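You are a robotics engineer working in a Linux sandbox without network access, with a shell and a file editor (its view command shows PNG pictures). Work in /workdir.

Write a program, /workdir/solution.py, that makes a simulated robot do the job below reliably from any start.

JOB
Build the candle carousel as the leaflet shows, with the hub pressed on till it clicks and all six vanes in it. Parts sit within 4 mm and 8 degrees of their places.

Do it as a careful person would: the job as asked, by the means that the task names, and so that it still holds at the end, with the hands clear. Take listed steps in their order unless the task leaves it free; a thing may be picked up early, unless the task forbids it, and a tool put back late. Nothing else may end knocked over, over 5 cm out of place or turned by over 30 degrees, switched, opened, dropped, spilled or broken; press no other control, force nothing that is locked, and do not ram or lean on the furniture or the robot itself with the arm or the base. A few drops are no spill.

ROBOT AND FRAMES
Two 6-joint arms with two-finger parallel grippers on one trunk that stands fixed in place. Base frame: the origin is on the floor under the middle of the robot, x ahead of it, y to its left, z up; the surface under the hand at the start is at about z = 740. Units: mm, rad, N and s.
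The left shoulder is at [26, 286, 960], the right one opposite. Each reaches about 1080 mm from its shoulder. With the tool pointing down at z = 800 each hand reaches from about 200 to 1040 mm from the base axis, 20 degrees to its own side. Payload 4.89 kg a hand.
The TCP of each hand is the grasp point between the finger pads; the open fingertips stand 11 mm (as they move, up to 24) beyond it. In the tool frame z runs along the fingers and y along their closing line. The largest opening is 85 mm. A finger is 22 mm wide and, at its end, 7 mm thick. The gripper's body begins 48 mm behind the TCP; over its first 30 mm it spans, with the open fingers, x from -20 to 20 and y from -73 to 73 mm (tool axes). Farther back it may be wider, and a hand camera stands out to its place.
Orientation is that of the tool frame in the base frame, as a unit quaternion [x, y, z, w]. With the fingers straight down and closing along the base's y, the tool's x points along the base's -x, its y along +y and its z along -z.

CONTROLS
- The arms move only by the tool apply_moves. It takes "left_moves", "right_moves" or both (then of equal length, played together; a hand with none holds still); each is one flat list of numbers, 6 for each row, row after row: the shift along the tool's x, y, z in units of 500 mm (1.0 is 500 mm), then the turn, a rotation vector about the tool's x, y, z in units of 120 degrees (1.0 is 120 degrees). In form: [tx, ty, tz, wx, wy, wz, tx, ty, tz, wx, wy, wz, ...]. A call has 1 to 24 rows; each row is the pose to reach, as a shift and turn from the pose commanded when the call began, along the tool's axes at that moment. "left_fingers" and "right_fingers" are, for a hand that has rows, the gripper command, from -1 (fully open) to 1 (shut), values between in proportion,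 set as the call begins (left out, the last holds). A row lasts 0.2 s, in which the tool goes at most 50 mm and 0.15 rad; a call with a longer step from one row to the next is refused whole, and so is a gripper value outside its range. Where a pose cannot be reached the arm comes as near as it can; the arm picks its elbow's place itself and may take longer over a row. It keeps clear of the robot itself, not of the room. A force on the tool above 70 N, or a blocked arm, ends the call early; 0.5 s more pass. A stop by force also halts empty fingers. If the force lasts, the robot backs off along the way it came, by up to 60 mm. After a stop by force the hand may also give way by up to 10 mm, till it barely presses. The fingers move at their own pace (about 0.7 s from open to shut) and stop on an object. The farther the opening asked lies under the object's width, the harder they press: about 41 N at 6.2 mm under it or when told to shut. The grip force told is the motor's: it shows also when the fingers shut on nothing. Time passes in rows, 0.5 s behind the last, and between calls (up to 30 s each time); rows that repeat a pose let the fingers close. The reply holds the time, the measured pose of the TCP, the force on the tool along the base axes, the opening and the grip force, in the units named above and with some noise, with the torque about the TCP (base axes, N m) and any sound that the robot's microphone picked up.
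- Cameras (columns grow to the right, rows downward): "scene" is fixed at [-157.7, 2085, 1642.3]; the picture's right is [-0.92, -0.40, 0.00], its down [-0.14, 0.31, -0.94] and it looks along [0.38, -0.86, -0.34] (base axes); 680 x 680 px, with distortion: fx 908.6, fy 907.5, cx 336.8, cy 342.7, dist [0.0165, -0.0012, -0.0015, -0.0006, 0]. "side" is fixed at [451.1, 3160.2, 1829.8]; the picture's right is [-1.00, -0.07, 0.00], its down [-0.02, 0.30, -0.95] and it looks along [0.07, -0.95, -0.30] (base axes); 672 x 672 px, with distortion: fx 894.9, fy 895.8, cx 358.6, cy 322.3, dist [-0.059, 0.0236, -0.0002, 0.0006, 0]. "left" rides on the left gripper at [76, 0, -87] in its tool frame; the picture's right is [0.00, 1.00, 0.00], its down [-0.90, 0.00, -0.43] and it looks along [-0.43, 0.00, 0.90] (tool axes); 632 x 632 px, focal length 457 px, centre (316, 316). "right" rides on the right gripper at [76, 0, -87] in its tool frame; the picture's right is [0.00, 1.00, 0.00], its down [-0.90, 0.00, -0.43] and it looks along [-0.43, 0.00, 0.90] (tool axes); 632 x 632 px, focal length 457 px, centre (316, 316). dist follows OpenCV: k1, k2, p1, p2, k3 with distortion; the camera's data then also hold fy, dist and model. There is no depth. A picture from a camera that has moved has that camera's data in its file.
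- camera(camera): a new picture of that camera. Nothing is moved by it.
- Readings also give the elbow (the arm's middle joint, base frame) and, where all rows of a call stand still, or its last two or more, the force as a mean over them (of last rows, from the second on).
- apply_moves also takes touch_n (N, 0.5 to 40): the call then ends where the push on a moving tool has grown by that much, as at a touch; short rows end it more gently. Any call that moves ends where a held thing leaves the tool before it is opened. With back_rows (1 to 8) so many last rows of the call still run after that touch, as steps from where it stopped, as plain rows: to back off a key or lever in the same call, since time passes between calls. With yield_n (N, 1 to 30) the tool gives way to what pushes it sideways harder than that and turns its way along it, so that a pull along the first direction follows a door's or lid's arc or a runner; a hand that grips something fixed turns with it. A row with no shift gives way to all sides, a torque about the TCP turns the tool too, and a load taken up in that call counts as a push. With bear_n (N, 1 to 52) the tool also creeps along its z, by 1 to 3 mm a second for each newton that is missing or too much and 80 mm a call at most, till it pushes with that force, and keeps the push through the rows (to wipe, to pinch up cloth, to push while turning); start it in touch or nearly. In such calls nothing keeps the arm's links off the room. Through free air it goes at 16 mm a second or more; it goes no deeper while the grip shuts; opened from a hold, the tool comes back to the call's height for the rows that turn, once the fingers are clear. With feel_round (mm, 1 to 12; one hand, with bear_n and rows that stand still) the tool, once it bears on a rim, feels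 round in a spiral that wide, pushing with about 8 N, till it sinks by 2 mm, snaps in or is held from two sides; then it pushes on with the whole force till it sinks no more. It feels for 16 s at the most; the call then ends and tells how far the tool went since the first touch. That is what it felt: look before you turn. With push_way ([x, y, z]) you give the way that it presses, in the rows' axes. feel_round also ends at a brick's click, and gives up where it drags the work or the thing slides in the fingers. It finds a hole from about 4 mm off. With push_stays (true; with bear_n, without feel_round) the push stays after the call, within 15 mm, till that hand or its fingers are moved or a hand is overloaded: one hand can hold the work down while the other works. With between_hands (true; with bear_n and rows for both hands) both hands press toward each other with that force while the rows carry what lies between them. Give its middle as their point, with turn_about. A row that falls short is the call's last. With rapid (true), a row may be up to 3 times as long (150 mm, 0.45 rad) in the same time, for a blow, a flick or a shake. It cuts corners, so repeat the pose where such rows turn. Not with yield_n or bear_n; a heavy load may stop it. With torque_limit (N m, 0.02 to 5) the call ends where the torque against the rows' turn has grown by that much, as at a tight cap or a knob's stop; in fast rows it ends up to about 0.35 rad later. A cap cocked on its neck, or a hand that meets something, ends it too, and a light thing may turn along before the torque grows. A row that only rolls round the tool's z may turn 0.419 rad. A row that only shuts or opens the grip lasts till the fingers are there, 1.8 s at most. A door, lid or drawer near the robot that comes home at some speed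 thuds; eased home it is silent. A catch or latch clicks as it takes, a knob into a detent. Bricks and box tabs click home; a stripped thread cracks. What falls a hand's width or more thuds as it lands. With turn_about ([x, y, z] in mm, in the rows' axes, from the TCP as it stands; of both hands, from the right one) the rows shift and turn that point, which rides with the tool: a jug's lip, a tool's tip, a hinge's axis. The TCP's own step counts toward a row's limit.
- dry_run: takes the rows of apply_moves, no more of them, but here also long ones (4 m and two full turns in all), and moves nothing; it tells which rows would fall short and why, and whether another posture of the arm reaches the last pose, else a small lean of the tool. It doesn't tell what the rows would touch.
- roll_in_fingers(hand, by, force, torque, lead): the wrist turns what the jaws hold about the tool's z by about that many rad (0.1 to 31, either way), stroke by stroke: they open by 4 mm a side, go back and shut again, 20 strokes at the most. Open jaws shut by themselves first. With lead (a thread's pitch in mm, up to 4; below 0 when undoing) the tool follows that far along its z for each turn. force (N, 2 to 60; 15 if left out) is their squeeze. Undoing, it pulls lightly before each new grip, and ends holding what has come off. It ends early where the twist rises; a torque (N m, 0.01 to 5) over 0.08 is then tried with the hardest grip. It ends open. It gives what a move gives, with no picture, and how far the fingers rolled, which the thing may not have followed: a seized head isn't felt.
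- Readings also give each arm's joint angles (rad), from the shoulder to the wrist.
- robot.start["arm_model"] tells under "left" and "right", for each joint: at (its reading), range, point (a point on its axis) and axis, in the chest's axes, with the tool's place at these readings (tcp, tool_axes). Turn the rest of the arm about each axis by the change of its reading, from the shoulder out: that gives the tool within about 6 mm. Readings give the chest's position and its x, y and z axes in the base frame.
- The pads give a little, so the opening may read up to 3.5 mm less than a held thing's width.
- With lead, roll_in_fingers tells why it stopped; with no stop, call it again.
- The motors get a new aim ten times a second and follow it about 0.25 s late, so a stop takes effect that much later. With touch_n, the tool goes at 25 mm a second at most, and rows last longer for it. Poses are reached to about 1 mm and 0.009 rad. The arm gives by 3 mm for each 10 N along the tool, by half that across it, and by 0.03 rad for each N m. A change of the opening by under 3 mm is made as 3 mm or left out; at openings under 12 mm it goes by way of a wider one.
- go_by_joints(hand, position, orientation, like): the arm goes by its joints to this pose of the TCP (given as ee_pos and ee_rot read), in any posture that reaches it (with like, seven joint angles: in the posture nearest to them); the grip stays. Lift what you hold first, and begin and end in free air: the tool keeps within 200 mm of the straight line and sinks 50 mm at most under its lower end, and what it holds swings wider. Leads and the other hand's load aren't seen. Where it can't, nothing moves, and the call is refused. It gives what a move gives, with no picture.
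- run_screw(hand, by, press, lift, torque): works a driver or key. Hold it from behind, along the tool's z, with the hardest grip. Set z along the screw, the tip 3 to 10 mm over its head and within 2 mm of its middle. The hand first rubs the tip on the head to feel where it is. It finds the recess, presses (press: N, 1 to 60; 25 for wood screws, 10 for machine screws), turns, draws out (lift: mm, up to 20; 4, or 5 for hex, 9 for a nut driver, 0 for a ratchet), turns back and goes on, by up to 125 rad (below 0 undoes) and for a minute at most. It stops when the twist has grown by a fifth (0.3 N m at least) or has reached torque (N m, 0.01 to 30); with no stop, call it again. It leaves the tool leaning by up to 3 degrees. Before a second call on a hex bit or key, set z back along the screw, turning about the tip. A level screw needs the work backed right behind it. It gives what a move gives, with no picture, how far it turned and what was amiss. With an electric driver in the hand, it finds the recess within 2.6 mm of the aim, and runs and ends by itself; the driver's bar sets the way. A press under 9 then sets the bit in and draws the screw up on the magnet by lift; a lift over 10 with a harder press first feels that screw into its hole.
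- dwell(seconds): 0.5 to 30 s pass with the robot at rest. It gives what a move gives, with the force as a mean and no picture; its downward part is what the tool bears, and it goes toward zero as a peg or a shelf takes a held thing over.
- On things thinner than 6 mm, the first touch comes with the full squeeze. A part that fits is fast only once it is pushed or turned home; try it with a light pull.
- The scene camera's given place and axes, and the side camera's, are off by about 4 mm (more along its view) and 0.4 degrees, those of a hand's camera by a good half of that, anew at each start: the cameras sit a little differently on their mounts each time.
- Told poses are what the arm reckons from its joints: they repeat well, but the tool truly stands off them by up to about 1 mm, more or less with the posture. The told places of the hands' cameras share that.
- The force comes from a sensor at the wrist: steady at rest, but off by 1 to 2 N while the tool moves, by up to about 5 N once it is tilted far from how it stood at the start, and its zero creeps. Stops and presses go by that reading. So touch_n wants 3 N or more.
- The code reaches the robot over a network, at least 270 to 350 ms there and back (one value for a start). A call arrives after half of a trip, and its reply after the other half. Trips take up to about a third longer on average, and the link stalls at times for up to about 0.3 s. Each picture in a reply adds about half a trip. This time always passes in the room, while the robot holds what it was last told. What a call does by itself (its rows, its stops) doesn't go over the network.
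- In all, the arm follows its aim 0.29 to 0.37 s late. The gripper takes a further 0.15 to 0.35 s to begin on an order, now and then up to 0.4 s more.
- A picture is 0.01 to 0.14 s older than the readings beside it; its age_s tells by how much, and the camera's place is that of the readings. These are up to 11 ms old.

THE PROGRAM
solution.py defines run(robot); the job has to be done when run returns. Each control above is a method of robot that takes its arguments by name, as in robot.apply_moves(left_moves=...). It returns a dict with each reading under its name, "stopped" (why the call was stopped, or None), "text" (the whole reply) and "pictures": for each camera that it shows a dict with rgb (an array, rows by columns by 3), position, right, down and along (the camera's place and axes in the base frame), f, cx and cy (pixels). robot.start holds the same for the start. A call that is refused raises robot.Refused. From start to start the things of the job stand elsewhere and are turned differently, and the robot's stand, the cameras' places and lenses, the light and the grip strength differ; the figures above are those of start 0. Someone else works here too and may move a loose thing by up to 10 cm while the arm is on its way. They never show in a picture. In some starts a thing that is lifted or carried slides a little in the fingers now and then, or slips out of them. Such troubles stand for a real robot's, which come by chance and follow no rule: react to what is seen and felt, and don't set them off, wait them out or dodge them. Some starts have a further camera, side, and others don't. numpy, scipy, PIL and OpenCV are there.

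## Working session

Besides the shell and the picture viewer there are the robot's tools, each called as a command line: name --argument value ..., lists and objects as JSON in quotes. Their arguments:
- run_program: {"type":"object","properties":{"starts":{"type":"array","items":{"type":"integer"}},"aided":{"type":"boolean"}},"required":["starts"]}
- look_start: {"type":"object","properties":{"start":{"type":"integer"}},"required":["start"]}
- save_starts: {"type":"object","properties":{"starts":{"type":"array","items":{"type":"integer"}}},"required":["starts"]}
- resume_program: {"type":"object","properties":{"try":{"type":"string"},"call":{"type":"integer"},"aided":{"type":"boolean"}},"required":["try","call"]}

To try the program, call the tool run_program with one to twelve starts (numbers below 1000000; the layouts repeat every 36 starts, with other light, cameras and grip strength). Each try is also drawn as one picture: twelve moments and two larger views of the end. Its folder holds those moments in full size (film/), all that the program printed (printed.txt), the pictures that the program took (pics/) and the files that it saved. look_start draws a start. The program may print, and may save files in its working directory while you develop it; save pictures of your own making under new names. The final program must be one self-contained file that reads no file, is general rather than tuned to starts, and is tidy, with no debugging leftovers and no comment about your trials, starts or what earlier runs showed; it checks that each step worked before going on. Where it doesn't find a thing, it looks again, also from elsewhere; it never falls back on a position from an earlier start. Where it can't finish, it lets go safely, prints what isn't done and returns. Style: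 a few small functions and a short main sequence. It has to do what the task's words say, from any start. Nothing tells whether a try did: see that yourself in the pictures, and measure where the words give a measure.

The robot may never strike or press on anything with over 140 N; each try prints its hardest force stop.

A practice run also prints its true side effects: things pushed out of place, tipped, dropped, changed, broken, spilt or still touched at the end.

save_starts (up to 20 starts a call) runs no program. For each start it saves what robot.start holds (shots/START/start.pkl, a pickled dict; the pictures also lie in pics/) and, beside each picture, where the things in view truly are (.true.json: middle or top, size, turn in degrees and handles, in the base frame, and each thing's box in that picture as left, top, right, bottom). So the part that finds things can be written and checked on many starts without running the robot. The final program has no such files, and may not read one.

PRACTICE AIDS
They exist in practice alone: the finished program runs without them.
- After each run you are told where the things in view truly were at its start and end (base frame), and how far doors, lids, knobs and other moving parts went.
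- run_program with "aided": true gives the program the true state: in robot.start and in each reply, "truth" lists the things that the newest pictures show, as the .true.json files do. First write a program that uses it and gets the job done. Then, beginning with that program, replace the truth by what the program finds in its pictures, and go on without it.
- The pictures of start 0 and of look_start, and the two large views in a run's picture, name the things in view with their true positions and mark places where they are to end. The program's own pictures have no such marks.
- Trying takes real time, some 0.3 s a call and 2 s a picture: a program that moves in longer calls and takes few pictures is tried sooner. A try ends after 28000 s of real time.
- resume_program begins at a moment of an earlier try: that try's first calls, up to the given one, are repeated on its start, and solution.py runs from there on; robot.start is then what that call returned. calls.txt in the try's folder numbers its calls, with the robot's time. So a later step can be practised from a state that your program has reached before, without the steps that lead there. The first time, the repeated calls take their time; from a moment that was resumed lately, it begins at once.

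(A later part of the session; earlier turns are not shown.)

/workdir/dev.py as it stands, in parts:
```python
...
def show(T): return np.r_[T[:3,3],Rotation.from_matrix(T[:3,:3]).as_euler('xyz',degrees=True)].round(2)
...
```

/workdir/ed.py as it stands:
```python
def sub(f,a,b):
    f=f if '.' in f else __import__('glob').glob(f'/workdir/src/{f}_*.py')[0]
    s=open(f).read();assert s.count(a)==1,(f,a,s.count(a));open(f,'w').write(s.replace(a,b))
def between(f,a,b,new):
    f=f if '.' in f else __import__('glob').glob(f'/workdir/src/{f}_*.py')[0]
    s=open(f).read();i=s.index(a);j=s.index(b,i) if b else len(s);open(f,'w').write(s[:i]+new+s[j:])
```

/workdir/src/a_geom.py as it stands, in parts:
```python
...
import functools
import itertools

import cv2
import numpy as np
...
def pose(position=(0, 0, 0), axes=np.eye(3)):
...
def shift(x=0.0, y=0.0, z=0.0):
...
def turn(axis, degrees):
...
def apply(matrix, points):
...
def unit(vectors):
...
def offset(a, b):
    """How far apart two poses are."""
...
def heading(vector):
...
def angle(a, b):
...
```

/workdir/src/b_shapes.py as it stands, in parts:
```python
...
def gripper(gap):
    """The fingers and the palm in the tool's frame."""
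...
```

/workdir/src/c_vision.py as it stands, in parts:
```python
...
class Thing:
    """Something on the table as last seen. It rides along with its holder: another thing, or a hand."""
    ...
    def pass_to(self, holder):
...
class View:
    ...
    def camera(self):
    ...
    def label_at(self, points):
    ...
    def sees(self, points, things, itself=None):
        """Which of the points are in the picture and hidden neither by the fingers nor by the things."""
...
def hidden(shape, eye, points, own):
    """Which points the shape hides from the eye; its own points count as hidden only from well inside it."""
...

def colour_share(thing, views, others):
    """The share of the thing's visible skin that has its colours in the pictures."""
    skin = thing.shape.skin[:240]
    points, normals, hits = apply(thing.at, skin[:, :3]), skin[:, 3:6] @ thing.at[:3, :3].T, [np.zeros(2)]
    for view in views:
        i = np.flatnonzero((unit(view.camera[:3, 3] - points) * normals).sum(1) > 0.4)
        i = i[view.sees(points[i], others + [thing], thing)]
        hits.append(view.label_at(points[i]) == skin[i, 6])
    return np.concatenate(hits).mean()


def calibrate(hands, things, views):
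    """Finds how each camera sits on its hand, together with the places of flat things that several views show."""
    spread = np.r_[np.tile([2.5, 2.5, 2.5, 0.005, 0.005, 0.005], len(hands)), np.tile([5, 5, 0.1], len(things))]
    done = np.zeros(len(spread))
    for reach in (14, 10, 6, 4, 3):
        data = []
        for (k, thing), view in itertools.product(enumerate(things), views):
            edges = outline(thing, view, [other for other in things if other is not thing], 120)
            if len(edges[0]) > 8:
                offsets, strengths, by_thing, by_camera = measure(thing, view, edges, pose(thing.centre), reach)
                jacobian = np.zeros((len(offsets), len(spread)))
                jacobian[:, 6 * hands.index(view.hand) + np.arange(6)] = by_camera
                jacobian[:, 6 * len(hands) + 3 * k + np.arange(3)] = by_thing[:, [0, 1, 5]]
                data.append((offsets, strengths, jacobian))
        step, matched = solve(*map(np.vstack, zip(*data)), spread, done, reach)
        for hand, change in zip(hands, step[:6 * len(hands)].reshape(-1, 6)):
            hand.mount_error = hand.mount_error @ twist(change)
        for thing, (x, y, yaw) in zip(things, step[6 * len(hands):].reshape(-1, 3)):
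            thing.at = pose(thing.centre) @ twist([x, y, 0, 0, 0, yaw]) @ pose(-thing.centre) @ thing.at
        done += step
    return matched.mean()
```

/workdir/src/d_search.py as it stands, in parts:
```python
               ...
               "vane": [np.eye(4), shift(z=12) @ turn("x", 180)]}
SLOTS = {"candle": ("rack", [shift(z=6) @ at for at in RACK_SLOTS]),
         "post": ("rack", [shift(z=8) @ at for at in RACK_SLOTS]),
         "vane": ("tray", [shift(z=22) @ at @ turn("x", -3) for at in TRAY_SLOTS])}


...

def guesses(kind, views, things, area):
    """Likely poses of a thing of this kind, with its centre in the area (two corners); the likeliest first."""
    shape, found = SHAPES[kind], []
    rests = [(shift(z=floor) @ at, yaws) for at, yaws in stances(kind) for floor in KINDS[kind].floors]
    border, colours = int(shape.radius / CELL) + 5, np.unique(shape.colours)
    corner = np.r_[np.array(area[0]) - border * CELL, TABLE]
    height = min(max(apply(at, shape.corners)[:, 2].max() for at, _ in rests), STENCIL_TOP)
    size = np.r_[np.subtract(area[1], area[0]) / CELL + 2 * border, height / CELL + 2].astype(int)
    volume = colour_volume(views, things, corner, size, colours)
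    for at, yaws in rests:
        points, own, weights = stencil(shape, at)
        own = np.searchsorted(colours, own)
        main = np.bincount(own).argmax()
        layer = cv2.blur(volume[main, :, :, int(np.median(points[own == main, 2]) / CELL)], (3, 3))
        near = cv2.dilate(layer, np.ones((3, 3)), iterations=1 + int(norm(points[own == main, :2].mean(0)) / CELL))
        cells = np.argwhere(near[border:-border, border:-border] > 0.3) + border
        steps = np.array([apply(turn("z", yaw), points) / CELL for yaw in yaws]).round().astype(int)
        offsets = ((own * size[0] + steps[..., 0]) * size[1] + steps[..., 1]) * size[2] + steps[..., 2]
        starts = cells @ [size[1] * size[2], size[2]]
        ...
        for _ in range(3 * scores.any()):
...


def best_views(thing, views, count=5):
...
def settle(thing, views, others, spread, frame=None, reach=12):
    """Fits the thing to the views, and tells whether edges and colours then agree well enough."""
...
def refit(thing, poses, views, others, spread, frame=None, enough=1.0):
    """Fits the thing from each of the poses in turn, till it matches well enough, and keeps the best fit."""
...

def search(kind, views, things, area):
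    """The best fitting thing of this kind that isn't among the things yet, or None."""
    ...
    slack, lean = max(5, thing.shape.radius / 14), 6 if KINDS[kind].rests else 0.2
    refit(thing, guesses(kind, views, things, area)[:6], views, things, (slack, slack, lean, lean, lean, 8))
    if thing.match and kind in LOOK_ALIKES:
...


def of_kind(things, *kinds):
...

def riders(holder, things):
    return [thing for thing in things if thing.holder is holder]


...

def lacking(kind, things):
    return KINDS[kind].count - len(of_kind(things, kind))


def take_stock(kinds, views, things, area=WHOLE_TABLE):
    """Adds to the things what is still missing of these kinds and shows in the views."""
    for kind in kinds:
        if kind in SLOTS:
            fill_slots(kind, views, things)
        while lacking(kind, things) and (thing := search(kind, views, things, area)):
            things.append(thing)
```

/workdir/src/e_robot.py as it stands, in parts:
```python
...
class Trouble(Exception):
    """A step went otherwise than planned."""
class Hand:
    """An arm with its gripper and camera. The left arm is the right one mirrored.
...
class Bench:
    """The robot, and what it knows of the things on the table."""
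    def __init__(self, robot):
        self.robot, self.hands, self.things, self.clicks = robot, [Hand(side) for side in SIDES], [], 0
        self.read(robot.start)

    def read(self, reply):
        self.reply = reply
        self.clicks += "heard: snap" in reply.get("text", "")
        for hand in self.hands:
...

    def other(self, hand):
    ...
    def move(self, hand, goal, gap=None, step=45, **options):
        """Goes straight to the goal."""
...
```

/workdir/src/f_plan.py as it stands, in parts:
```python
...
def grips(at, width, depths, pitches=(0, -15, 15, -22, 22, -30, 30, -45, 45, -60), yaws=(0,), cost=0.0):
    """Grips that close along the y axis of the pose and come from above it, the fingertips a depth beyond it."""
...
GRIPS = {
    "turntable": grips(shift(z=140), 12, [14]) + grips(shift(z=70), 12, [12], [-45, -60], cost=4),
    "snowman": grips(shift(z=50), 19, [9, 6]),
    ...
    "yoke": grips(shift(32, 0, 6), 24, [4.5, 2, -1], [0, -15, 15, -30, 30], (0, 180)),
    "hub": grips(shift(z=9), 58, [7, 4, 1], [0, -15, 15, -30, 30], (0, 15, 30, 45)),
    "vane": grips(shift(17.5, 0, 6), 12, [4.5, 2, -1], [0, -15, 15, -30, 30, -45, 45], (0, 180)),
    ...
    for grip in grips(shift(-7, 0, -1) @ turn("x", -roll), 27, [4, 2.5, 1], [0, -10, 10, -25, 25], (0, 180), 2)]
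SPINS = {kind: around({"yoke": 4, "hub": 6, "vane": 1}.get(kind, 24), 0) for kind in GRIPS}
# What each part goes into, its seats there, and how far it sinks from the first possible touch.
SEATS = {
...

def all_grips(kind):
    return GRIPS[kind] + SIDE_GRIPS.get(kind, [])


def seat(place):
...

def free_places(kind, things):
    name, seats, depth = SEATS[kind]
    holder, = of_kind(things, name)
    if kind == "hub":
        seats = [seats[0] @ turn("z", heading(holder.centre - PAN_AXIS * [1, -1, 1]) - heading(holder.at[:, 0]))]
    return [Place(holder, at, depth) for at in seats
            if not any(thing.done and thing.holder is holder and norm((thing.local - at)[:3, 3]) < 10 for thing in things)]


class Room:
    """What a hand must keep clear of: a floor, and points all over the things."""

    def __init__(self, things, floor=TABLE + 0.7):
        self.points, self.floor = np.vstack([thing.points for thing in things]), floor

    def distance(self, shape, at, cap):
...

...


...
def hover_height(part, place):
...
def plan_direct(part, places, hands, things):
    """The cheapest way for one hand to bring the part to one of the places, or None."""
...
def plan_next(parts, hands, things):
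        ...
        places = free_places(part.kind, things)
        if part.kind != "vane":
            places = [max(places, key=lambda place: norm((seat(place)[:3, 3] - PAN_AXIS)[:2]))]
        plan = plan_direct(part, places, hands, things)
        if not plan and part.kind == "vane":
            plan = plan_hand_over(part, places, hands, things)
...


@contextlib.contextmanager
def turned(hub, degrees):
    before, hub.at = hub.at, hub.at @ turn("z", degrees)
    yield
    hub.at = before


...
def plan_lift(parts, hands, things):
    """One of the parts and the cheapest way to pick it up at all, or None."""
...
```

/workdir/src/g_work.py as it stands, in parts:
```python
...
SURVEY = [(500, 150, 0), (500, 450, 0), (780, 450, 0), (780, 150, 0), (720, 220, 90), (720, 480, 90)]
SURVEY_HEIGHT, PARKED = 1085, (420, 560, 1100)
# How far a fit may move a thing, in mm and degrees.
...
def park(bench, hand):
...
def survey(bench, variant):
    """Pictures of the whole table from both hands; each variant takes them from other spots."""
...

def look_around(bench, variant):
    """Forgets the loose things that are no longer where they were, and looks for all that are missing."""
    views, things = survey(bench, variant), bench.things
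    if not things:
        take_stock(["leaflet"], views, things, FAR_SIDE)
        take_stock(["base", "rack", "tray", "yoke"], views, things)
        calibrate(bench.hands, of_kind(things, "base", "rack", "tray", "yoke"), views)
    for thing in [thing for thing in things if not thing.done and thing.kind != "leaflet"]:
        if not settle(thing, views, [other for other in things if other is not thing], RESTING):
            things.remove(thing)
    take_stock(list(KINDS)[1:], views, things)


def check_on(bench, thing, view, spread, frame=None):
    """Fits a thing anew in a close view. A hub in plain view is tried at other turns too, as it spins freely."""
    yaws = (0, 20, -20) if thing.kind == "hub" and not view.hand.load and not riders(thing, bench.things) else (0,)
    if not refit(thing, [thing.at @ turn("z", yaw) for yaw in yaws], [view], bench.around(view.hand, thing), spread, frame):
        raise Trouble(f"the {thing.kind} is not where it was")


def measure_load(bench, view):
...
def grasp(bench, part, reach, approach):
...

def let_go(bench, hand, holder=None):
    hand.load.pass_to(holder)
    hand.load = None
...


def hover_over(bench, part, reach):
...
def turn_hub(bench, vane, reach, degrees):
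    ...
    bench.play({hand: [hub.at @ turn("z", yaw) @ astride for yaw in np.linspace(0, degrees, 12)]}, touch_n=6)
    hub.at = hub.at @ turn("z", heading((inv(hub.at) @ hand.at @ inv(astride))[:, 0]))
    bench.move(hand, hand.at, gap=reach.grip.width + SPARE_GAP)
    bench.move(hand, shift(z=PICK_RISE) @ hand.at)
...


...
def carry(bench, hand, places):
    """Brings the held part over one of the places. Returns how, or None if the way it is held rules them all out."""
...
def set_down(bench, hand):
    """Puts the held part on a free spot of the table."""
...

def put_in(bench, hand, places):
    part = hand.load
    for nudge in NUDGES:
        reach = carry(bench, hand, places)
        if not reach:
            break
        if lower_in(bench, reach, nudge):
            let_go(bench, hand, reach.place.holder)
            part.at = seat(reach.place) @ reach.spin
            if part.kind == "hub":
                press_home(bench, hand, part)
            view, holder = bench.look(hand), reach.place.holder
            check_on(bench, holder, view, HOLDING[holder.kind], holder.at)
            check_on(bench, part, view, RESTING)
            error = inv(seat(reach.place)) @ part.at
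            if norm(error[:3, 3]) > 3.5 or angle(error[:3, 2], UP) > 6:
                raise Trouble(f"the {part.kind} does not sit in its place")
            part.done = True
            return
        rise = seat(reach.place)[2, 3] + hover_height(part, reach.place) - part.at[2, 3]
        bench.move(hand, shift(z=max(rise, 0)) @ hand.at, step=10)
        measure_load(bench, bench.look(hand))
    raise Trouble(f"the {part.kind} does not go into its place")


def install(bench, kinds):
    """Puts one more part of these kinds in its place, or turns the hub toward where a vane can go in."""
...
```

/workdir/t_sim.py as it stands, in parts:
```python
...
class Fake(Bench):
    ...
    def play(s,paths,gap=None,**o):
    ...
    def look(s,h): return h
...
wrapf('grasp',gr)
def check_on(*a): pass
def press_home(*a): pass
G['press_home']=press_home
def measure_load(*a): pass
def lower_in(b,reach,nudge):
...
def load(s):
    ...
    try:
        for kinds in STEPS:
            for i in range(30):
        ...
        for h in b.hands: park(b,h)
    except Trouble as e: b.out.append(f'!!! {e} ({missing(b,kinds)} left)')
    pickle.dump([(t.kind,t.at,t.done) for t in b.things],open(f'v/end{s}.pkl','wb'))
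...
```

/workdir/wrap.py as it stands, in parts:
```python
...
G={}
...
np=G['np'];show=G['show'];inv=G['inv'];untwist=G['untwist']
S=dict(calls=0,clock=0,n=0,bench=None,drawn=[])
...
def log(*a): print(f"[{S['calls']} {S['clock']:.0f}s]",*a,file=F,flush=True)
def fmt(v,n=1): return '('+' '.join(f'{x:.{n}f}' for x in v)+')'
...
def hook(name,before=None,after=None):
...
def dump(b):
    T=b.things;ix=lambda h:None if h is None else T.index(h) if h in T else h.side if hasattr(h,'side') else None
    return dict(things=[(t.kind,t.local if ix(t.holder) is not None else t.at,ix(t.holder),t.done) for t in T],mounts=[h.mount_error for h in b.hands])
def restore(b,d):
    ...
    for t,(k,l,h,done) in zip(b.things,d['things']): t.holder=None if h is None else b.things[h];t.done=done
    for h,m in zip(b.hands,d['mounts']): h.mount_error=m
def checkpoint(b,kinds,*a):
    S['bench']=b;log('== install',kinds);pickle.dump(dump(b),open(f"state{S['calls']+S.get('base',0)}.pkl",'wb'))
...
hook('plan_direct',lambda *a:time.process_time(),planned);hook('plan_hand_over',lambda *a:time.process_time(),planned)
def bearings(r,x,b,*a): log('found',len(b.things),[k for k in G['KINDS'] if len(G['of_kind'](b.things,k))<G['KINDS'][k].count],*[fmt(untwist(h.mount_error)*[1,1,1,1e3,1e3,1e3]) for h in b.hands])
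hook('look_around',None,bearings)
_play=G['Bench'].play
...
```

```bash
cd /workdir && python3 - <<'EOF'
from ed import *
# ---- vision
between('c','def colour_share(','def calibrate','''def colour_share(thing, views, others, unseen=np.zeros(2)):
    """The share of the thing's visible skin that has its colours in the pictures; `unseen` counts in with it."""
    skin = thing.shape.skin[:240]
    points, normals, hits = apply(thing.at, skin[:, :3]), skin[:, 3:6] @ thing.at[:3, :3].T, [unseen]
    for view in views:
        i = np.flatnonzero((unit(view.camera[:3, 3] - points) * normals).sum(1) > 0.4)
        i = i[view.sees(points[i], others + [thing], thing)]
        hits.append(view.label_at(points[i]) == skin[i, 6])
    return np.concatenate(hits).mean()


''')
# ---- search
sub('d','''SLOTS = {"candle": ("rack", [shift(z=6) @ at for at in RACK_SLOTS]),
         "post": ("rack", [shift(z=8) @ at for at in RACK_SLOTS]),
         "vane": ("tray", [shift(z=22) @ at @ turn("x", -3) for at in TRAY_SLOTS])}
''','''HIGH_FLOORS = (12, 25, 38, 51)
SLOTS = {"candle": ("rack", [shift(z=6) @ at for at in RACK_SLOTS]),
         "post": ("rack", [shift(z=8) @ at for at in RACK_SLOTS]),
         "vane": ("tray", [shift(z=22) @ at @ turn("x", -3) for at in TRAY_SLOTS])}
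# What each part goes into, its seats there, and how far it sinks from the first possible touch.
SEATS = {
    "turntable": ("base", [shift(z=16)], 20),
    "snowman": ("turntable", [shift(z=28.5) @ at for at in POCKETS], 6),
    "tree": ("turntable", [shift(z=28.5) @ at for at in POCKETS], 6),
    "candle": ("base", [shift(z=29.7) @ at for at in CUPS], 14.3),
    "post": ("base", [shift(z=14) @ at for at in POST_HOLES], 14),
    "yoke": ("base", [shift(z=143) @ turn("z", 45)], 45),
    "hub": ("turntable", [shift(z=158)], 16),
    "vane": ("hub", [shift(z=18) @ at for at in SOCKETS], 14),
}
''')
between('f','# What each part goes into','\n\ndef all_grips','')
sub('d','def guesses(kind, views, things, area):','def guesses(kind, views, things, area, floors):')
sub('d','for floor in KINDS[kind].floors]','for floor in floors]')
sub('d','def search(kind, views, things, area):','def search(kind, views, things, area, floors):')
sub('d','guesses(kind, views, things, area)[:6]','guesses(kind, views, things, area, floors)[:6]')
between('d','def riders(',None,'''def lacking(kind, things):
    return KINDS[kind].count - len(of_kind(things, kind))


def riders(holder, things):
    """The things in or on the holder, and those on them."""
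    return [rider for thing in things if thing.holder is holder for rider in [thing] + riders(thing, things)]


def fill_slots(kind, name, slots, views, things):
    """Adds the parts of this kind that show in the free slots of the named holder."""
    for holder, slot in itertools.product(of_kind(things, name), slots):
        thing = Thing(kind, holder.at @ slot)
        poses = [thing.at @ at for at in LOOK_ALIKES[kind]] if kind in ("turntable", "hub") else [thing.at]
        free = lacking(kind, things) and all(offset(thing.at, other.at) > 10 for other in things)
        if free and refit(thing, poses, views, things, (1, 1, 0.5, 1.5, 1.5, 2 * len(poses))):
            thing.pass_to(holder)
            things.append(thing)


def take_stock(kinds, views, things, area=WHOLE_TABLE):
    """Adds to the things what is still missing of these kinds and shows in the views."""
    for kind in kinds:
        for name, slots, *_ in (table[kind] for table in (SLOTS, SEATS) if kind in table):
            fill_slots(kind, name, slots, views, things)
        for floors in [KINDS[kind].floors] + [HIGH_FLOORS] * (kind in SEATS):
            while lacking(kind, things) and (thing := search(kind, views, things, area, floors)):
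                things.append(thing)


def follow_spin(turntable, views, things):
    """Turns the turntable, which spins freely, to where the things on it show in the views."""
    skin = np.vstack([np.c_[apply(inv(turntable.at), thing.points[:100]), thing.shape.colours[:100]]
                      for thing in [turntable] + riders(turntable, things)])
    turntable.at = max((turntable.at @ turn("z", yaw) for yaw in range(0, 360, 2)),
                       key=lambda at: sum((view.label_at(apply(at, skin[:, :3])) == skin[:, 3]).sum() for view in views))


def is_there(thing, views, things):
    """Whether a thing still shows where it was. A part that was put in counts as there while it is hidden."""
    others = [other for other in things if other is not thing]
    if thing.kind == "turntable" and thing.done and riders(thing, things):
        follow_spin(thing, views, things)
    if thing.done:
        return colour_share(thing, best_views(thing, views), others, np.ones(20)) > 0.35
    return thing.kind == "leaflet" or settle(thing, views, others, (3, 3, 0.7, 1, 1, 4))


''')
# ---- planning
sub('f','''    "turntable": grips(shift(z=140)''','''    "base": grips(shift(80, 0, 38), 20, [6], [0, -15, 15], (0, 90, 180, 270)),
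    "turntable": grips(shift(z=140)''')
sub('f','{"yoke": 4, "hub": 6, "vane": 1}','{"base": 4, "yoke": 4, "hub": 6, "vane": 1}')
between('f','def free_places(','class Room','''def free_places(kind, things):
    name, seats, depth = SEATS[kind]
    places = [Place(holder, at, depth) for holder in of_kind(things, name) for at in seats]
    return [place for place in places if not any(thing.done and offset(thing.at, seat(place)) < 10 for thing in things)]


def sits_in(part, place):
    error, period = inv(seat(place)) @ part.at, {"yoke": 90, "vane": 360}.get(part.kind, 1)
    yaw = (heading(error[:, 0]) + period / 2) % period - period / 2
    return norm(error[:3, 3]) < 3.5 and angle(error[:3, 2], UP) < 6 and abs(yaw) < 7


''')
sub('f','''def turned(hub, degrees):
    before, hub.at = hub.at, hub.at @ turn("z", degrees)
    yield
    hub.at = before
''','''def turned(hub, degrees):
    before, hub.at = hub.at, hub.at @ turn("z", degrees)
    yield
    hub.at = before
''')
sub('f','''        if part.kind != "vane":
            places = [max(places, key=lambda place: norm((seat(place)[:3, 3] - PAN_AXIS)[:2]))]
        plan = plan_direct(part, places, hands, things)
        if not plan and part.kind == "vane":''','''        if part.kind != "vane":
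            places = sorted(places, key=lambda place: norm((seat(place)[:3, 3] - PAN_AXIS)[:2]))[-1:]
        plan = places and plan_direct(part, places, hands, things)
        if places and not plan and part.kind == "vane":''')
sub('f','"hub": 6, "vane": 1}','"vane": 1}')
sub('f','[0, -15, 15, -30, 30], (0, 15, 30, 45)),','[0, -15, 15, -30, 30]),')
# ---- work
between('g','def look_around(','def check_on','''def look_around(bench, variant):
    """Forgets the things that are no longer where they were, and looks for all that are missing."""
    views, things = survey(bench, variant), bench.things
    if not things:
        take_stock(["leaflet"], views, things, FAR_SIDE)
        take_stock(["base", "rack", "tray", "yoke"], views, things)
        calibrate(bench.hands, of_kind(things, "base", "rack", "tray", "yoke"), views)
    for thing in list(things):
        if thing in things and not is_there(thing, views, things):
            for lost in [thing] + riders(thing, things):
                things.remove(lost)
    take_stock(list(KINDS)[1:], views, things)
    for part in (part for kind in SEATS for part in of_kind(things, kind) if not part.done):
        for place in free_places(part.kind, things):
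            if sits_in(part, place) and (place.holder.done or place.holder.kind == "base"):
                part.pass_to(place.holder)
                part.done = True


''')
sub('g','''    hub.at = hub.at @ turn("z", heading((inv(hub.at) @ hand.at @ inv(astride))[:, 0]))
''','''    hub.holder.at = hub.holder.at @ turn("z", heading((inv(hub.at) @ hand.at @ inv(astride))[:, 0]))
''')
between('g','def press_home(','def install(','''def put_in(bench, hand, places):
    part = hand.load
    for nudge in NUDGES:
        reach = carry(bench, hand, places)
        if not reach:
            break
        if lower_in(bench, reach, nudge):
            holder, at = reach.place.holder, reach.place.local @ reach.spin
            let_go(bench, hand)
            view, part.holder, part.local = bench.look(hand), holder, at
            check_on(bench, holder, view, HOLDING[holder.kind], holder.at)
            check_on(bench, part, view, RESTING)
            part.done = sits_in(part, reach.place)
            if part.done:
                return
            break
        rise = seat(reach.place)[2, 3] + hover_height(part, reach.place) - part.at[2, 3]
        bench.move(hand, shift(z=max(rise, 0)) @ hand.at, step=10)
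        measure_load(bench, bench.look(hand))
    raise Trouble(f"the {part.kind} did not go into its place")


''')
sub('g','''def let_go(bench, hand, holder=None):
    hand.load.pass_to(holder)''','''def let_go(bench, hand):
    hand.load.pass_to(None)''')
between('g','STEPS =',None,'''def reach_for(bench, kind):
    """Brings a hand over the one thing of this kind. Returns the thing and the way to grip it."""
    found = plan_lift(of_kind(bench.things, kind), bench.hands, bench.things)
    if not found:
        raise Trouble(f"no way was found to reach the {kind}")
    hover_over(bench, *found)
    return found


def draw_base_nearer(bench):
    """Slides the base a little toward the arms if its far side is out of their reach."""
    for base in of_kind(bench.things, "base"):
        toward = min(((apply(hand.mirror, PAN_AXIS) - base.centre) * [1, 1, 0] for hand in bench.hands), key=norm)
        if norm(toward) > FARTHEST_BASE and not riders(base, bench.things):
            room = Room([thing for thing in bench.things if thing is not base], -np.inf)
            ways = [pose(apply(turn("z", yaw), 42 * unit(toward))) for yaw in (0, 15, -15, 30, -30, 45, -45)]
            way = max(ways, key=lambda way: room.distance(base.shape, way @ base.at, ROOMY))
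            reach = reach_for(bench, "base")[1]
            grasp(bench, base, reach, PICK_RISE * UP)
            bench.move(reach.hand, way @ reach.hand.at, step=4, touch_n=20)
            let_go(bench, reach.hand)
            check_on(bench, base, bench.look(reach.hand), RESTING)


def press_hub_home(bench):
    """Presses on the middle of the hub with the shut fingertips, and listens for the click."""
    hub, reach = reach_for(bench, "hub")
    hand = reach.hand
    check_on(bench, hub, bench.look(hand), RESTING)
    corners = apply(hand.at, gripper(0).corners)
    tip = corners[corners[:, 2] < corners[:, 2].min() + 1.5].mean(0)
    touch = pose(apply(hub.at, 18 * UP) - tip) @ hand.at
    bench.move(hand, shift(z=12) @ touch, gap=0)
    bench.move(hand, shift(z=-3) @ touch, step=2.5, touch_n=5)
    bench.play({hand: [hand.at] * 10}, bear_n=52, push_way=(-hand.at[2, :3]).tolist())
    bench.move(hand, shift(z=15) @ hand.at)
    bench.move(hand, shift(z=PICK_RISE) @ touch, gap=60)
    hub.at = hub.holder.at @ SEATS["hub"][1][0] @ turn("z", heading(hub.local[:, 0]))
    check_on(bench, hub, bench.look(hand), RESTING)
    if not bench.clicked:
        raise Trouble("the hub did not click")


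# ---------------------------------------------------------------- the job

STEPS = [("turntable",), ("snowman", "tree"), ("candle",), ("post",), ("yoke",), ("hub",), ("vane",)]
MOST_TRIES = 6


def missing(bench, kinds=SEATS):
    """The parts of these kinds that are not in their places."""
    return [kind for kind in kinds
            for _ in range(KINDS[kind].count - sum(thing.done for thing in of_kind(bench.things, kind)))]


def free_hands(bench):
    for hand in bench.hands:
        if hand.load:
            set_down(bench, hand)


def build(bench):
    draw_base_nearer(bench)
    for kinds in STEPS:
        if "vane" in kinds and not bench.clicked:
            press_hub_home(bench)
        while missing(bench, kinds):
            install(bench, kinds)


def run(robot):
    bench, tries = Bench(robot), collections.Counter()
    while tries[len(missing(bench))] < MOST_TRIES:
        try:
            tries[len(missing(bench))] += 1
            free_hands(bench)
            look_around(bench, sum(tries.values()) - 1)
            if not missing(bench):
                break
            build(bench)
        except (Trouble, robot.Refused) as trouble:
            print("Trying again:", trouble)
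    with contextlib.suppress(Trouble, robot.Refused):
        free_hands(bench)
    for hand in bench.hands:
        with contextlib.suppress(Trouble, robot.Refused):
            park(bench, hand)
    print("Not in place: " + ", ".join(missing(bench)) if missing(bench) else "The carousel is built.")
''')
sub('g','SURVEY_HEIGHT, PARKED = 1085, (420, 560, 1100)','SURVEY_HEIGHT, PARKED, FARTHEST_BASE = 1085, (420, 560, 1100), 880')
sub('e','self.things, self.clicks = robot, [Hand(side) for side in SIDES], [], 0','self.things, self.clicked = robot, [Hand(side) for side in SIDES], [], False')
sub('e','self.clicks += "heard: snap" in reply.get("text", "")','self.clicked |= bool(re.search("heard:.*(snap|click)", reply.get("text", "")))')
sub('a','import itertools\n','import itertools\nimport re\n')
# ---- dev
sub('t_sim.py',"def press_home(*a): pass\nG['press_home']=press_home","")
sub('t_sim.py',"        for kinds in STEPS:","        G['draw_base_nearer'](b)\n        for kinds in STEPS:")
sub('t_sim.py',"{missing(b,kinds)} left","{len(missing(b,kinds))} left")
sub('wrap.py',"mounts=[h.mount_error for h in b.hands])","mounts=[h.mount_error for h in b.hands],clicked=b.clicked)")
sub('wrap.py',"    for h,m in zip(b.hands,d['mounts']): h.mount_error=m","    for h,m in zip(b.hands,d['mounts']): h.mount_error=m\n    b.clicked=d.get('clicked',any(t.kind=='hub' and t.done for t in b.things))")
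sub('wrap.py',"def bearings(r,x,b,*a): log('found',len(b.things),","def bearings(r,x,b,*a): log('found',len(b.things),'done',sum(t.done for t in b.things),[(t.kind,fmt(show(t.at),0),round(t.match,2)) for t in b.things if x and not any(t is u for u in x)],")
sub('wrap.py',"hook('look_around',None,bearings)","""hook('look_around',lambda b,*a:list(b.things),bearings)
def surveyed(views,x,b,v):
    pickle.dump((dump(b),[(u.hand.side,dict(rgb=u.rgb,position=u.told[:3,3],right=u.told[:3,0],down=u.told[:3,1],along=u.told[:3,2],f=u.focal,cx=u.middle[0]+.5,cy=u.middle[1]+.5),u.gap) for u in views]),open(f"survey{S['calls']+S.get('base',0)}.pkl",'wb'))
hook('survey',None,surveyed)
hook('turn_hub',lambda b,v,r,d:log('== turn',d,r.hand.side))""")
EOF
export OMP_NUM_THREADS=1 OPENBLAS_NUM_THREADS=1; (python3 t_sim.py 10 0 1 > v/simA.txt 2>&1 &) ; timeout 570 python3 t_sim.py 20 4 23 > v/simB.txt 2>&1; sleep 15; cat v/simA.txt v/simB.txt | sort -n | cut -c1-260
```

```text
0 [752.   7.] 23s cpu 569s H27:2> vaR-15:2 H8:6> vaL0:2 H27:2> vaR-15:5 vaL0:2 vaL0:5 vaL0:5
1 [817. -21.] 25s cpu 583s H27:2> vaR-15:2 H8:6> vaL-15:4 H8:6> vaR0:5 H8:6> vaR-15:5 vaL0:10 LIMIT-3 LIMIT-3 vaL-15:8
4 [770. 114.] 25s cpu 592s H27:2> vaR-15:2 H8:6> vaL0:1 H27:2> vaR-15:5 vaL0:2 vaL0:4 vaL0:4
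10 [854.  56.] 25s cpu 553s H27:3> vaR-15:2 vaL0:5 vaL0:8 vaL-15:6 vaL-15:9 vaL-15:12 LIMIT-3 LIMIT-3
20 [808. -22.] 29s cpu 583s H27:1> vaR-15:2 H27:2> vaL-15:4 H8:6> vaR0:5 vaR0:7 vaL-15:6 TURN30l:4 vaL0:8
23 [801. -61.] 22s cpu 535s H27:2> vaR-15:2 H8:6> vaL-15:3 vaR0:3 vaR0:5 vaR0:6 vaR-15:7
```

```bash
cd /workdir && ls runs/014_start4/state*; sed -n 274,280p runs/014_start4/calls.txt; echo '{"troubles":2,"resume":"/workdir/runs/014_start4/state277.pkl"}' > opt.json
```

```text
runs/014_start4/state237.pkl
runs/014_start4/state257.pkl
runs/014_start4/state277.pkl
runs/014_start4/state312.pkl
runs/014_start4/state373.pkl
274 548.9 s apply_moves
275 551.9 s apply_moves
276 553.9 s apply_moves
277 554.2 s camera
278 561.2 s apply_moves
279 561.5 s camera
280 565.1 s apply_moves
```

resume_program --try "014_start4" --call 277

```text
start 4: the program ran to its end; ended at 935 s after 203 calls; force stops 0; side effects: cc vane on the floor; picture: runs/015_start4/film.png
truly, at the start (base frame, mm): carousel base middle [770.0, 113.0, 762.0], turned -91.0 degrees; carousel turntable middle [575.0, -148.0, 835.0], turned -128.0 degrees; wooden tree middle [609.0, -338.0, 772.0], turned 129.0 degrees; wooden tree middle [830.0, -31.0, 772.0], turned -51.0 degrees; wooden snowman middle [694.0, -28.0, 772.0], turned 154.0 degrees; turned post middle [752.0, -123.0, 819.0], turned -71.0 degrees; red candle middle [699.0, -142.0, 780.0], turned -71.0 degrees; turned post middle [770.0, -175.0, 819.0], turned -71.0 degrees; red candle middle [717.0, -193.0, 780.0], turned -71.0 degrees; turned post middle [788.0, -227.0, 819.0], turned -71.0 degrees; red candle middle [736.0, -245.0, 780.0], turned -71.0 degrees; turned post middle [807.0, -279.0,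 819.0], turned -71.0 degrees; red candle middle [754.0, -297.0, 780.0], turned -71.0 degrees; cross yoke middle [810.0, 376.0, 746.0], turned 174.0 degrees; fan vane middle [619.0, 495.0, 765.0], turned 0.0 degrees; fan vane middle [619.0, 449.0, 765.0], turned 0.0 degrees
truly, at the end (base frame, mm): carousel base middle [770.0, 113.0, 762.0], turned -91.0 degrees; carousel turntable middle [770.0, 113.0, 843.0], turned -107.0 degrees; wooden tree middle [736.0, 124.0, 816.0], turned 180.0 degrees; wooden tree middle [778.0, 78.0, 816.0], turned -9.0 degrees; wooden snowman middle [796.0, 138.0, 816.0], turned -144.0 degrees; turned post middle [712.0, 57.0, 825.0], turned -47.0 degrees; red candle middle [689.0, 115.0, 804.0], turned -62.0 degrees; turned post middle [714.0, 170.0, 825.0], turned -48.0 degrees; red candle middle [768.0, 33.0, 804.0], turned -31.0 degrees; turned post middle [825.0, 56.0, 825.0], turned -54.0 degrees; red candle middle [771.0, 193.0, 804.0], turned -79.0 degrees; turned post middle [827.0, 169.0, 825.0], turned -59.0 degrees; cross yoke middle [770.0, 113.0, 889.0], turned 134.0 degrees; fan vane middle [565.0, 14.0, 12.0], turned -136.0 degrees; fan vane middle [828.0, 150.0, 933.0], turned 32.0 degrees; fan vane middle [767.0, 182.0, 932.0], turned 92.0 degrees
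Trying again: the hub is not where it was
Trying again: no way was found to fetch a vane
TROUBLE no way was found to fetch a vane
done 19 real 1927
```

```bash
cd /workdir && python3 lg.py 015_start4 0 600 "install" | grep -v " err " | cut -c1-165 | grep -v "fit#.* vane 0.[78].* d (-\?0.[0-2] -\?0.[0-2] -\?0.[0-2] " | sed -n 1,140p
```

```text
[0 0s] == install ('vane',)
[0 0s] plan vane (548.2 175.8 746.1 -80.5 -4.8 -42.1) 0.0s NONE
[0 0s] plan vane (548.2 175.8 746.1 -80.5 -4.8 -42.1) 2.0s left w27 (-11 -21 2 99 2 170) cost 2.4; right w12 (23 -0 28 180 15 -0) cost 1.8;
[1 562s] mv l 14 {f: 0.04} (538.0 183.1 825.3) F(0.0 -0.1 1.3) gap 41.1
[2 562s]   fit#1 vane 0.65  d (0.5 -0.2 0.6 -0.6 0.5 -0.1) at (548.7 175.6 746.8 -81.3 -4.8 -42.1)
[3 566s] mv l 3 {t: 5} (539.6 182.6 767.0) F(0.4 -1.0 1.4) gap 41.1
[4 568s] mv l 1 {f: 1.0} (539.6 182.7 767.2) F(0.3 -0.5 1.9) gap 27.3
[5 570s] mv l 4  (539.3 182.6 826.9) F(-0.6 -0.6 0.3) gap 27.3
[6 570s]   fit#2 vane 0.55  d (0.5 0.2 0.6 -0.5 -0.2 0.6) at (548.9 175.9 806.2 -80.5 -4.7 -42.6)
[7 575s] mv l 19  (558.9 19.3 1055.6) F(0.0 -2.0 1.1) gap 27.3
[8 575s]   fit#3 vane 0.46  d (0.1 -0.3 0.1 0.0 0.0 -0.2) at (559.4 1.2 1040.7 -40.9 -3.8 -140.9)
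[9 581s] mv r 19 {f: 0.39} (566.7 -61.0 1103.5) F(0.3 0.6 -0.1) gap 26.1
[10 581s]   fit#4 vane 0.56  d (-0.2 0.4 0.3 0.1 0.3 -0.2) at (559.2 1.1 1040.5 -41.2 -3.9 -141.2)
[11 585s] mv r 2 {t: 5} (553.9 -26.7 1062.9) F(0.3 0.2 -0.4) gap 26.1
[12 586s] mv r 1 {f: 1.0} (553.8 -28.0 1061.6) F(-0.2 -2.3 0.0) gap 12.3
[13 589s] mv l 1 {f: 0.36} (559.7 20.3 1057.4) F(0.2 -1.8 1.5) gap 27.6
[14 590s] mv l 3  (534.5 88.1 1137.6) F(0.3 -2.4 1.2) gap 27.6
[15 596s] mv l 24  (420.8 560.0 1100.1) F(0.2 -0.1 -0.1) gap 27.6
[16 597s] mv l 1  (420.9 559.9 1100.1) F(0.2 -0.2 0.3) gap 27.6
[17 597s]   fit#5 vane 0.46  d (-0.7 1.1 -0.3 1.6 2.1 -0.9) at (558.7 2.0 1040.9 -39.5 -5.2 -139.5)
[18 601s] mv r 11  (734.0 88.4 999.1) F(0.9 0.3 0.2) gap 12.0
[19 601s]   fit#6 vane 0.55  d (0.2 -1.2 0.1 0.8 0.6 0.8) at (754.0 101.6 971.7 0.3 -0.3 -148.9)
[19 601s]   fit#7 hub 0.79  d (-0.2 -0.5 0.1 -0.3 0.1 -0.1) at (769.7 113.4 914.5 -0.3 0.1 -28.0)
[20 603s] mv r 1 {t: 5} (733.1 89.4 981.7) F(0.6 0.2 0.6) gap 12.0
[21 603s]   fit#8 vane 0.64  d (0.1 0.2 0.1 -0.1 1.4 -0.4) at (752.2 103.0 953.7 0.3 -1.7 -147.4)
[21 603s]   fit#9 hub 0.67  d (-0.0 -0.0 0.0 0.1 -0.1 0.6) at (769.7 113.3 914.5 -0.3 -0.0 -27.4)
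[22 606s] mv r 1 {t: 5} (732.7 89.2 978.8) F(0.9 0.3 0.3) gap 12.0 STOP row 1: touch
[23 607s] mv r 3  (733.3 88.2 999.6) F(0.5 0.4 0.2) gap 12.0
[24 607s]   fit#10 vane 0.52  d (-0.0 -0.1 -0.0 0.1 -1.6 0.4) at (753.3 102.0 972.5 0.4 0.6 -147.8)
[25 610s] mv r 6  (733.1 89.3 998.5) F(0.1 -0.1 0.4) gap 12.0
[26 610s]   fit#11 vane 0.51  d (-0.1 0.0 -0.0 -0.2 -0.2 0.0) at (752.5 103.2 971.1 -0.1 -0.2 -147.3)
[26 610s]   fit#12 hub 0.81  d (-0.0 -0.1 0.1 -0.1 0.1 -0.5) at (769.6 113.3 914.6 -0.4 0.1 -27.9)
[27 612s] mv r 1 {t: 5} (733.7 89.7 982.4) F(0.6 0.4 0.6) gap 12.0
[28 612s]   fit#13 vane 0.55  d (0.0 -0.1 0.0 0.1 0.1 0.1) at (753.3 102.9 954.8 0.0 -0.3 -147.9)
[28 612s]   fit#14 hub 0.68  d (0.2 -0.2 -0.0 0.2 -0.2 0.8) at (769.6 113.0 914.6 -0.1 -0.1 -27.1)
[29 614s] mv r 1 {t: 5} (732.9 88.0 976.9) F(0.5 0.2 0.5) gap 12.0
[30 614s]   fit#15 vane 0.56  d (0.1 0.2 0.0 0.1 1.8 -0.5) at (752.2 101.9 949.2 0.4 -1.6 -146.8)
[30 614s]   fit#16 hub 0.72  d (-0.6 0.7 0.0 -0.2 -0.2 -0.1) at (769.4 113.9 914.6 -0.3 -0.3 -27.2)
[31 617s] mv r 9 {t: 5} (733.0 88.9 963.9) F(0.5 0.5 0.9) gap 12.0 STOP row 9: touch
[32 619s] mv r 1 {f: 0.39} (733.0 88.8 963.9) F(0.6 0.9 0.2) gap 26.1
[33 620s] mv r 2  (732.5 88.4 1024.0) F(0.5 0.4 -0.2) gap 26.1
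[34 620s]   fit#17 hub 0.89  d (0.6 -0.2 0.1 0.3 0.2 -0.7) at (769.8 113.4 914.7 -0.0 -0.1 -27.9)
[34 620s]   fit#18 vane 0.81  d (-0.9 -0.7 -0.8 0.4 -1.6 0.1) at (751.9 102.2 933.2 0.6 1.5 -147.9)
[34 620s] == install ('vane',)
[34 620s] plan vane (611.9 -29.0 746.3 -81.0 -4.7 133.2) 0.0s NONE
[34 620s] plan vane (611.9 -29.0 746.3 -81.0 -4.7 133.2) 2.0s right w8 (0 -22 -12 -180 -81 90) cost 5.8; left w12 (18 0 31 180 0 180) cost 1.0;
[35 626s] mv r 12 {f: 0.48} (624.4 -19.9 826.1) F(0.3 0.2 -0.1) gap 21.9
[36 626s]   fit#19 vane 0.76  d (-0.3 0.1 -0.0 1.5 -0.4 0.3) at (611.9 -28.5 745.6 -82.3 -5.5 133.7)
[37 630s] mv r 3 {t: 5} (624.7 -19.9 766.7) F(0.1 0.0 0.5) gap 21.9
[38 632s] mv r 1 {f: 1.0} (624.7 -19.9 766.8) F(0.3 0.1 0.5) gap 8.1
[39 634s] mv r 3  (624.6 -19.9 826.2) F(0.2 0.3 -0.1) gap 8.1
[40 634s]   fit#20 vane 0.67  d (-0.4 0.3 -0.2 0.2 -2.1 -0.1) at (612.2 -28.0 805.6 -84.5 -5.2 133.9)
[41 640s] mv r 24  (659.2 -225.7 1045.2) F(0.8 1.0 -0.4) gap 8.1
[42 640s]   fit#21 vane 0.67  d (-0.0 0.1 -0.0 0.9 2.8 0.1) at (659.3 -200.7 1041.0 -37.6 0.8 0.2)
[43 647s] mv l 24 {f: 0.39} (692.0 -106.7 1113.9) F(0.7 -1.0 -0.3) gap 27.6
[44 649s] mv l 4 {f: 0.39} (677.5 -147.8 1109.3) F(0.9 -1.5 0.3) gap 27.6
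[45 649s]   fit#22 vane 0.65  d (1.4 0.9 0.3 1.0 -0.8 0.0) at (661.2 -200.2 1040.8 -36.6 -0.1 0.3)
[46 652s] mv l 2 {t: 5} (678.2 -181.4 1065.9) F(0.0 -1.2 0.4) gap 27.6
[47 654s] mv l 1 {f: 1.0} (678.1 -181.3 1066.0) F(0.3 -0.4 0.5) gap 12.0
[48 656s] mv r 1 {f: 0.48} (659.2 -225.6 1045.4) F(0.5 1.2 -0.1) gap 21.9
[49 657s] mv r 3  (658.5 -300.0 1125.7) F(0.3 0.9 0.0) gap 21.9
[50 662s] mv r 19  (420.9 -560.1 1100.2) F(0.7 0.4 -0.3) gap 21.9
[51 662s]   fit#23 vane 0.61  d (-0.0 -0.8 -0.0 -0.3 0.7 0.3) at (660.9 -200.3 1041.4 -36.2 0.2 -0.1)
[52 666s] mv l 12  (804.6 96.0 1004.1) F(0.3 0.0 0.1) gap 12.0
[53 666s]   fit#24 vane 0.58  d (0.1 0.0 0.1 0.1 -0.1 0.1) at (788.9 104.0 972.7 0.0 -0.3 -28.3)
[53 666s]   fit#25 hub 0.74  d (-0.2 0.1 -0.1 0.1 0.1 0.1) at (769.7 113.6 914.6 0.1 -0.0 -27.8)
[54 668s] mv l 1 {t: 5} (803.2 96.6 985.7) F(0.3 -0.3 0.8) gap 12.0
[55 668s]   fit#26 vane 0.62  d (0.0 -0.0 0.0 0.1 0.1 0.2) at (787.8 104.9 954.4 -0.1 -0.2 -28.0)
[55 668s]   fit#27 hub 0.72  d (0.3 0.5 0.0 -0.0 0.1 -0.0) at (770.2 113.9 914.7 0.0 0.0 -27.8)
[56 670s] mv l 1 {t: 5} (803.7 95.4 980.7) F(0.7 -0.5 0.3) gap 12.0
[57 670s]   fit#28 vane 0.62  d (0.0 -0.0 0.0 -0.0 0.1 0.0) at (787.6 104.1 949.8 -0.0 0.6 -28.0)
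[57 670s]   fit#29 hub 0.69  d (-0.2 -0.1 -0.1 -0.1 0.1 -0.0) at (769.9 113.9 914.6 -0.1 0.1 -27.9)
[58 672s] mv l 9 {t: 5} (803.5 95.6 976.2) F(0.7 0.3 1.3) gap 12.0 STOP row 5: touch
[59 674s] mv l 3  (803.7 96.0 1003.1) F(0.4 0.0 -0.1) gap 12.0
[60 674s]   fit#30 vane 0.59  d (-0.1 0.0 -0.0 0.0 0.3 -0.1) at (787.4 104.0 971.9 -0.2 0.6 -27.5)
[61 677s] mv l 6  (802.9 96.8 1002.8) F(0.0 0.4 0.6) gap 12.0
[62 677s]   fit#31 vane 0.58  d (0.0 0.0 0.0 0.0 0.1 -0.0) at (787.0 104.9 971.5 0.0 0.1 -27.9)
[62 677s]   fit#32 hub 0.74  d (-0.1 -0.3 -0.1 -0.0 -0.1 -0.1) at (769.7 113.7 914.5 -0.1 0.0 -27.9)
[63 679s] mv l 1 {t: 5} (803.5 95.8 985.8) F(0.0 -0.2 0.5) gap 12.0
[64 679s]   fit#33 vane 0.63  d (-0.0 -0.0 -0.0 -0.1 0.0 0.0) at (787.6 104.1 954.5 0.1 0.1 -27.9)
[64 679s]   fit#34 hub 0.74  d (-0.1 0.0 -0.0 0.2 0.0 0.1) at (769.6 113.7 914.5 0.1 0.0 -27.8)
[65 681s] mv l 1 {t: 5} (803.6 95.8 980.9) F(0.0 -0.3 0.5) gap 12.0
[66 681s]   fit#35 vane 0.60  d (0.0 -0.0 0.0 0.0 0.0 0.0) at (787.7 104.0 949.9 0.1 0.1 -27.9)
[66 681s]   fit#36 hub 0.73  d (0.2 -0.1 -0.1 -0.1 0.0 -0.0) at (769.7 113.5 914.5 0.1 0.1 -27.8)
[67 683s] mv l 9 {t: 5} (803.6 96.4 976.4) F(0.4 -0.1 0.1) gap 12.0 STOP row 5: touch
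[68 685s] mv l 3  (803.4 96.4 1002.9) F(0.4 -0.8 -0.5) gap 12.0
[69 685s]   fit#37 vane 0.56  d (0.0 0.0 0.0 0.0 -0.0 -0.0) at (787.8 104.7 971.5 0.1 0.1 -27.9)
[70 688s] mv l 6  (802.6 96.3 1002.9) F(0.2 0.1 0.2) gap 12.0
[71 688s]   fit#38 vane 0.57  d (0.0 0.0 0.0 0.0 -0.0 -0.0) at (786.8 104.3 971.1 0.1 -0.0 -27.4)
[71 688s]   fit#39 hub 0.73  d (-0.0 0.3 -0.1 -0.0 -0.1 0.1) at (769.8 113.8 914.3 0.1 -0.0 -27.7)
[72 690s] mv l 1 {t: 5} (802.8 96.3 985.9) F(0.5 0.3 0.4) gap 12.0
[73 690s]   fit#40 vane 0.61  d (-0.0 -0.0 -0.0 -0.1 0.1 0.0) at (787.0 104.5 954.8 0.1 0.1 -27.9)
[73 690s]   fit#41 hub 0.71  d (0.2 0.1 0.1 -0.0 0.1 -0.0) at (770.0 113.8 914.4 0.1 0.1 -27.7)
[74 692s] mv l 1 {t: 5} (802.4 97.3 980.1) F(0.5 0.2 0.5) gap 12.0
[75 692s]   fit#42 vane 0.61  d (-0.1 0.0 -0.0 -0.0 0.1 -0.0) at (786.4 105.3 949.2 0.2 0.2 -27.4)
[75 692s]   fit#43 hub 0.75  d (-0.1 -0.1 0.1 0.1 -0.1 0.1) at (769.9 113.8 914.5 0.2 0.0 -27.6)
[76 694s] mv l 8 {t: 5} (802.8 96.2 976.6) F(0.4 -0.1 1.6) gap 12.0 STOP row 4: touch
[77 695s] mv l 3  (802.5 97.1 1002.9) F(0.6 0.3 -0.1) gap 12.0
[78 695s]   fit#44 vane 0.58  d (0.0 0.0 0.0 0.1 -0.0 0.0) at (786.7 105.4 971.8 0.1 0.2 -27.4)
[79 698s] mv l 6  (803.5 96.3 1002.8) F(0.0 0.4 0.2) gap 12.0
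[80 698s]   fit#45 vane 0.57  d (-0.0 0.0 -0.0 0.0 -0.0 0.0) at (788.0 104.3 971.2 0.1 -0.1 -27.9)
[80 698s]   fit#46 hub 0.76  d (0.3 0.1 -0.0 -0.1 0.0 -0.0) at (770.1 113.7 914.5 0.1 0.1 -27.6)
[81 700s] mv l 1 {t: 5} (804.0 95.5 986.4) F(0.7 0.4 0.4) gap 12.0
[82 700s]   fit#47 vane 0.60  d (0.0 -0.0 0.0 -0.1 0.1 -0.0) at (788.1 103.5 955.2 0.2 -0.0 -27.4)
[82 700s]   fit#48 hub 0.74  d (-0.1 -0.3 0.0 -0.2 -0.1 -0.1) at (769.9 113.6 914.5 -0.1 -0.0 -27.7)
[83 702s] mv l 1 {t: 5} (804.8 96.1 980.1) F(0.4 -0.2 0.4) gap 12.0
[84 702s]   fit#49 vane 0.58  d (0.0 -0.0 0.0 -0.1 -0.1 0.1) at (788.6 103.8 948.8 -0.2 -0.1 -27.8)
[84 702s]   fit#50 hub 0.72  d (-0.2 -0.0 0.1 0.1 0.2 0.1) at (769.7 113.7 914.6 0.0 0.1 -27.6)
[85 705s] mv l 8 {t: 5} (804.9 95.9 962.7) F(0.5 -0.2 4.1) gap 12.0
[86 707s] mv l 1 {f: 0.39} (804.6 95.8 960.8) F(0.2 0.4 0.6) gap 26.1
[87 708s] mv l 2  (804.8 96.0 1020.5) F(0.9 0.2 0.0) gap 26.1
[88 708s]   fit#51 hub 0.72  d (-0.1 -0.0 0.1 -0.2 0.0 -0.0) at (769.6 113.7 914.7 -0.1 0.1 -27.6)
[88 708s]   fit#52 vane 0.64  d (0.2 0.2 -1.4 1.7 1.8 -0.0) at (787.6 104.7 933.3 0.6 2.6 -27.6)
[88 708s] == install ('vane',)
[88 708s] plan vane (545.7 598.6 747.1 -80.5 -4.9 -5.9) 0.0s NONE
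[88 708s] plan vane (545.7 598.6 747.1 -80.5 -4.9 -5.9) 1.4s left w27 (-7 -23 -1 90 0 180) cost 1.8; right w12 (23 -0 28 180 15 -0) cost 4.7;
[89 716s] mv l 21 {f: 0.04} (535.1 593.5 828.1) F(0.1 0.4 0.3) gap 40.8
[90 716s]   fit#53 vane 0.72  d (0.5 -0.1 -0.7 -0.2 0.1 -0.0) at (546.2 598.5 746.5 -80.7 -4.8 -5.9)
[91 720s] mv l 3 {t: 5} (537.4 594.3 768.1) F(0.2 0.3 0.6) gap 40.8
[92 722s] mv l 1 {f: 1.0} (537.4 594.3 768.2) F(0.3 -0.1 0.7) gap 26.7
[93 724s] mv l 4  (537.1 594.3 828.1) F(0.3 0.6 0.0) gap 26.7
[94 724s]   fit#54 vane 0.50  d (-0.1 0.1 -0.1 0.2 1.5 0.4) at (546.0 599.0 806.5 -80.7 -3.2 -6.1)
[95 730s] mv l 24  (562.0 19.2 1055.5) F(0.6 -1.7 1.7) gap 26.7
[96 730s]   fit#55 vane 0.62  d (0.1 -0.1 0.1 0.2 -0.7 -0.1) at (561.9 0.1 1042.0 -46.0 -11.3 -149.4)
[97 736s] mv r 18 {f: 0.39} (568.6 -62.9 1104.5) F(0.1 0.5 -0.7) gap 26.1
[98 736s]   fit#56 vane 0.74  d (-0.3 1.0 0.8 -0.1 0.6 -0.8) at (561.8 0.3 1041.8 -46.3 -11.8 -150.2)
[99 739s] mv r 2 {t: 5} (556.4 -26.8 1064.7) F(0.3 0.1 -0.3) gap 26.1
[100 741s] mv r 1 {f: 1.0} (556.5 -26.8 1064.9) F(0.2 -0.1 -0.1) gap 12.0
[101 743s] mv l 1 {f: 0.04} (562.1 19.3 1055.4) F(0.9 -2.1 1.1) gap 40.8
[102 744s] mv l 3  (537.7 94.8 1132.2) F(0.5 -2.4 0.7) gap 40.8
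[103 750s] mv l 24  (420.2 559.5 1100.8) F(0.9 -0.6 0.2) gap 40.8
[104 751s] mv l 1  (420.0 560.3 1099.8) F(0.9 0.2 -0.1) gap 40.8
[105 751s]   fit#57 vane 0.69  d (0.4 0.1 0.1 -0.7 0.1 0.2) at (561.6 0.5 1041.5 -46.8 -11.9 -149.9)
[106 756s] mv r 16  (771.7 70.6 999.0) F(0.5 0.5 -0.2) gap 12.0
[107 756s]   fit#58 vane 0.61  d (-0.0 0.1 -0.0 0.4 0.0 -0.1) at (769.9 94.0 970.5 0.0 -0.0 -87.8)
[107 756s]   fit#59 hub 0.65  d (-0.2 -0.6 0.0 0.2 -0.3 0.6) at (769.2 113.3 914.7 0.0 -0.1 -27.0)
[108 758s] mv r 1 {t: 5} (772.8 69.8 983.4) F(0.1 0.6 0.2) gap 12.0
[109 758s]   fit#60 vane 0.59  d (0.0 -0.0 -0.0 -0.3 -0.2 0.0) at (770.8 93.2 955.0 -0.3 0.2 -86.7)
[109 758s]   fit#61 hub 0.71  d (0.4 -0.1 -0.0 -0.1 0.1 -1.6) at (769.5 113.0 914.7 -0.1 -0.0 -28.7)
[110 760s] mv r 1 {t: 5} (770.5 69.3 978.0) F(0.2 0.8 0.0) gap 12.0
```

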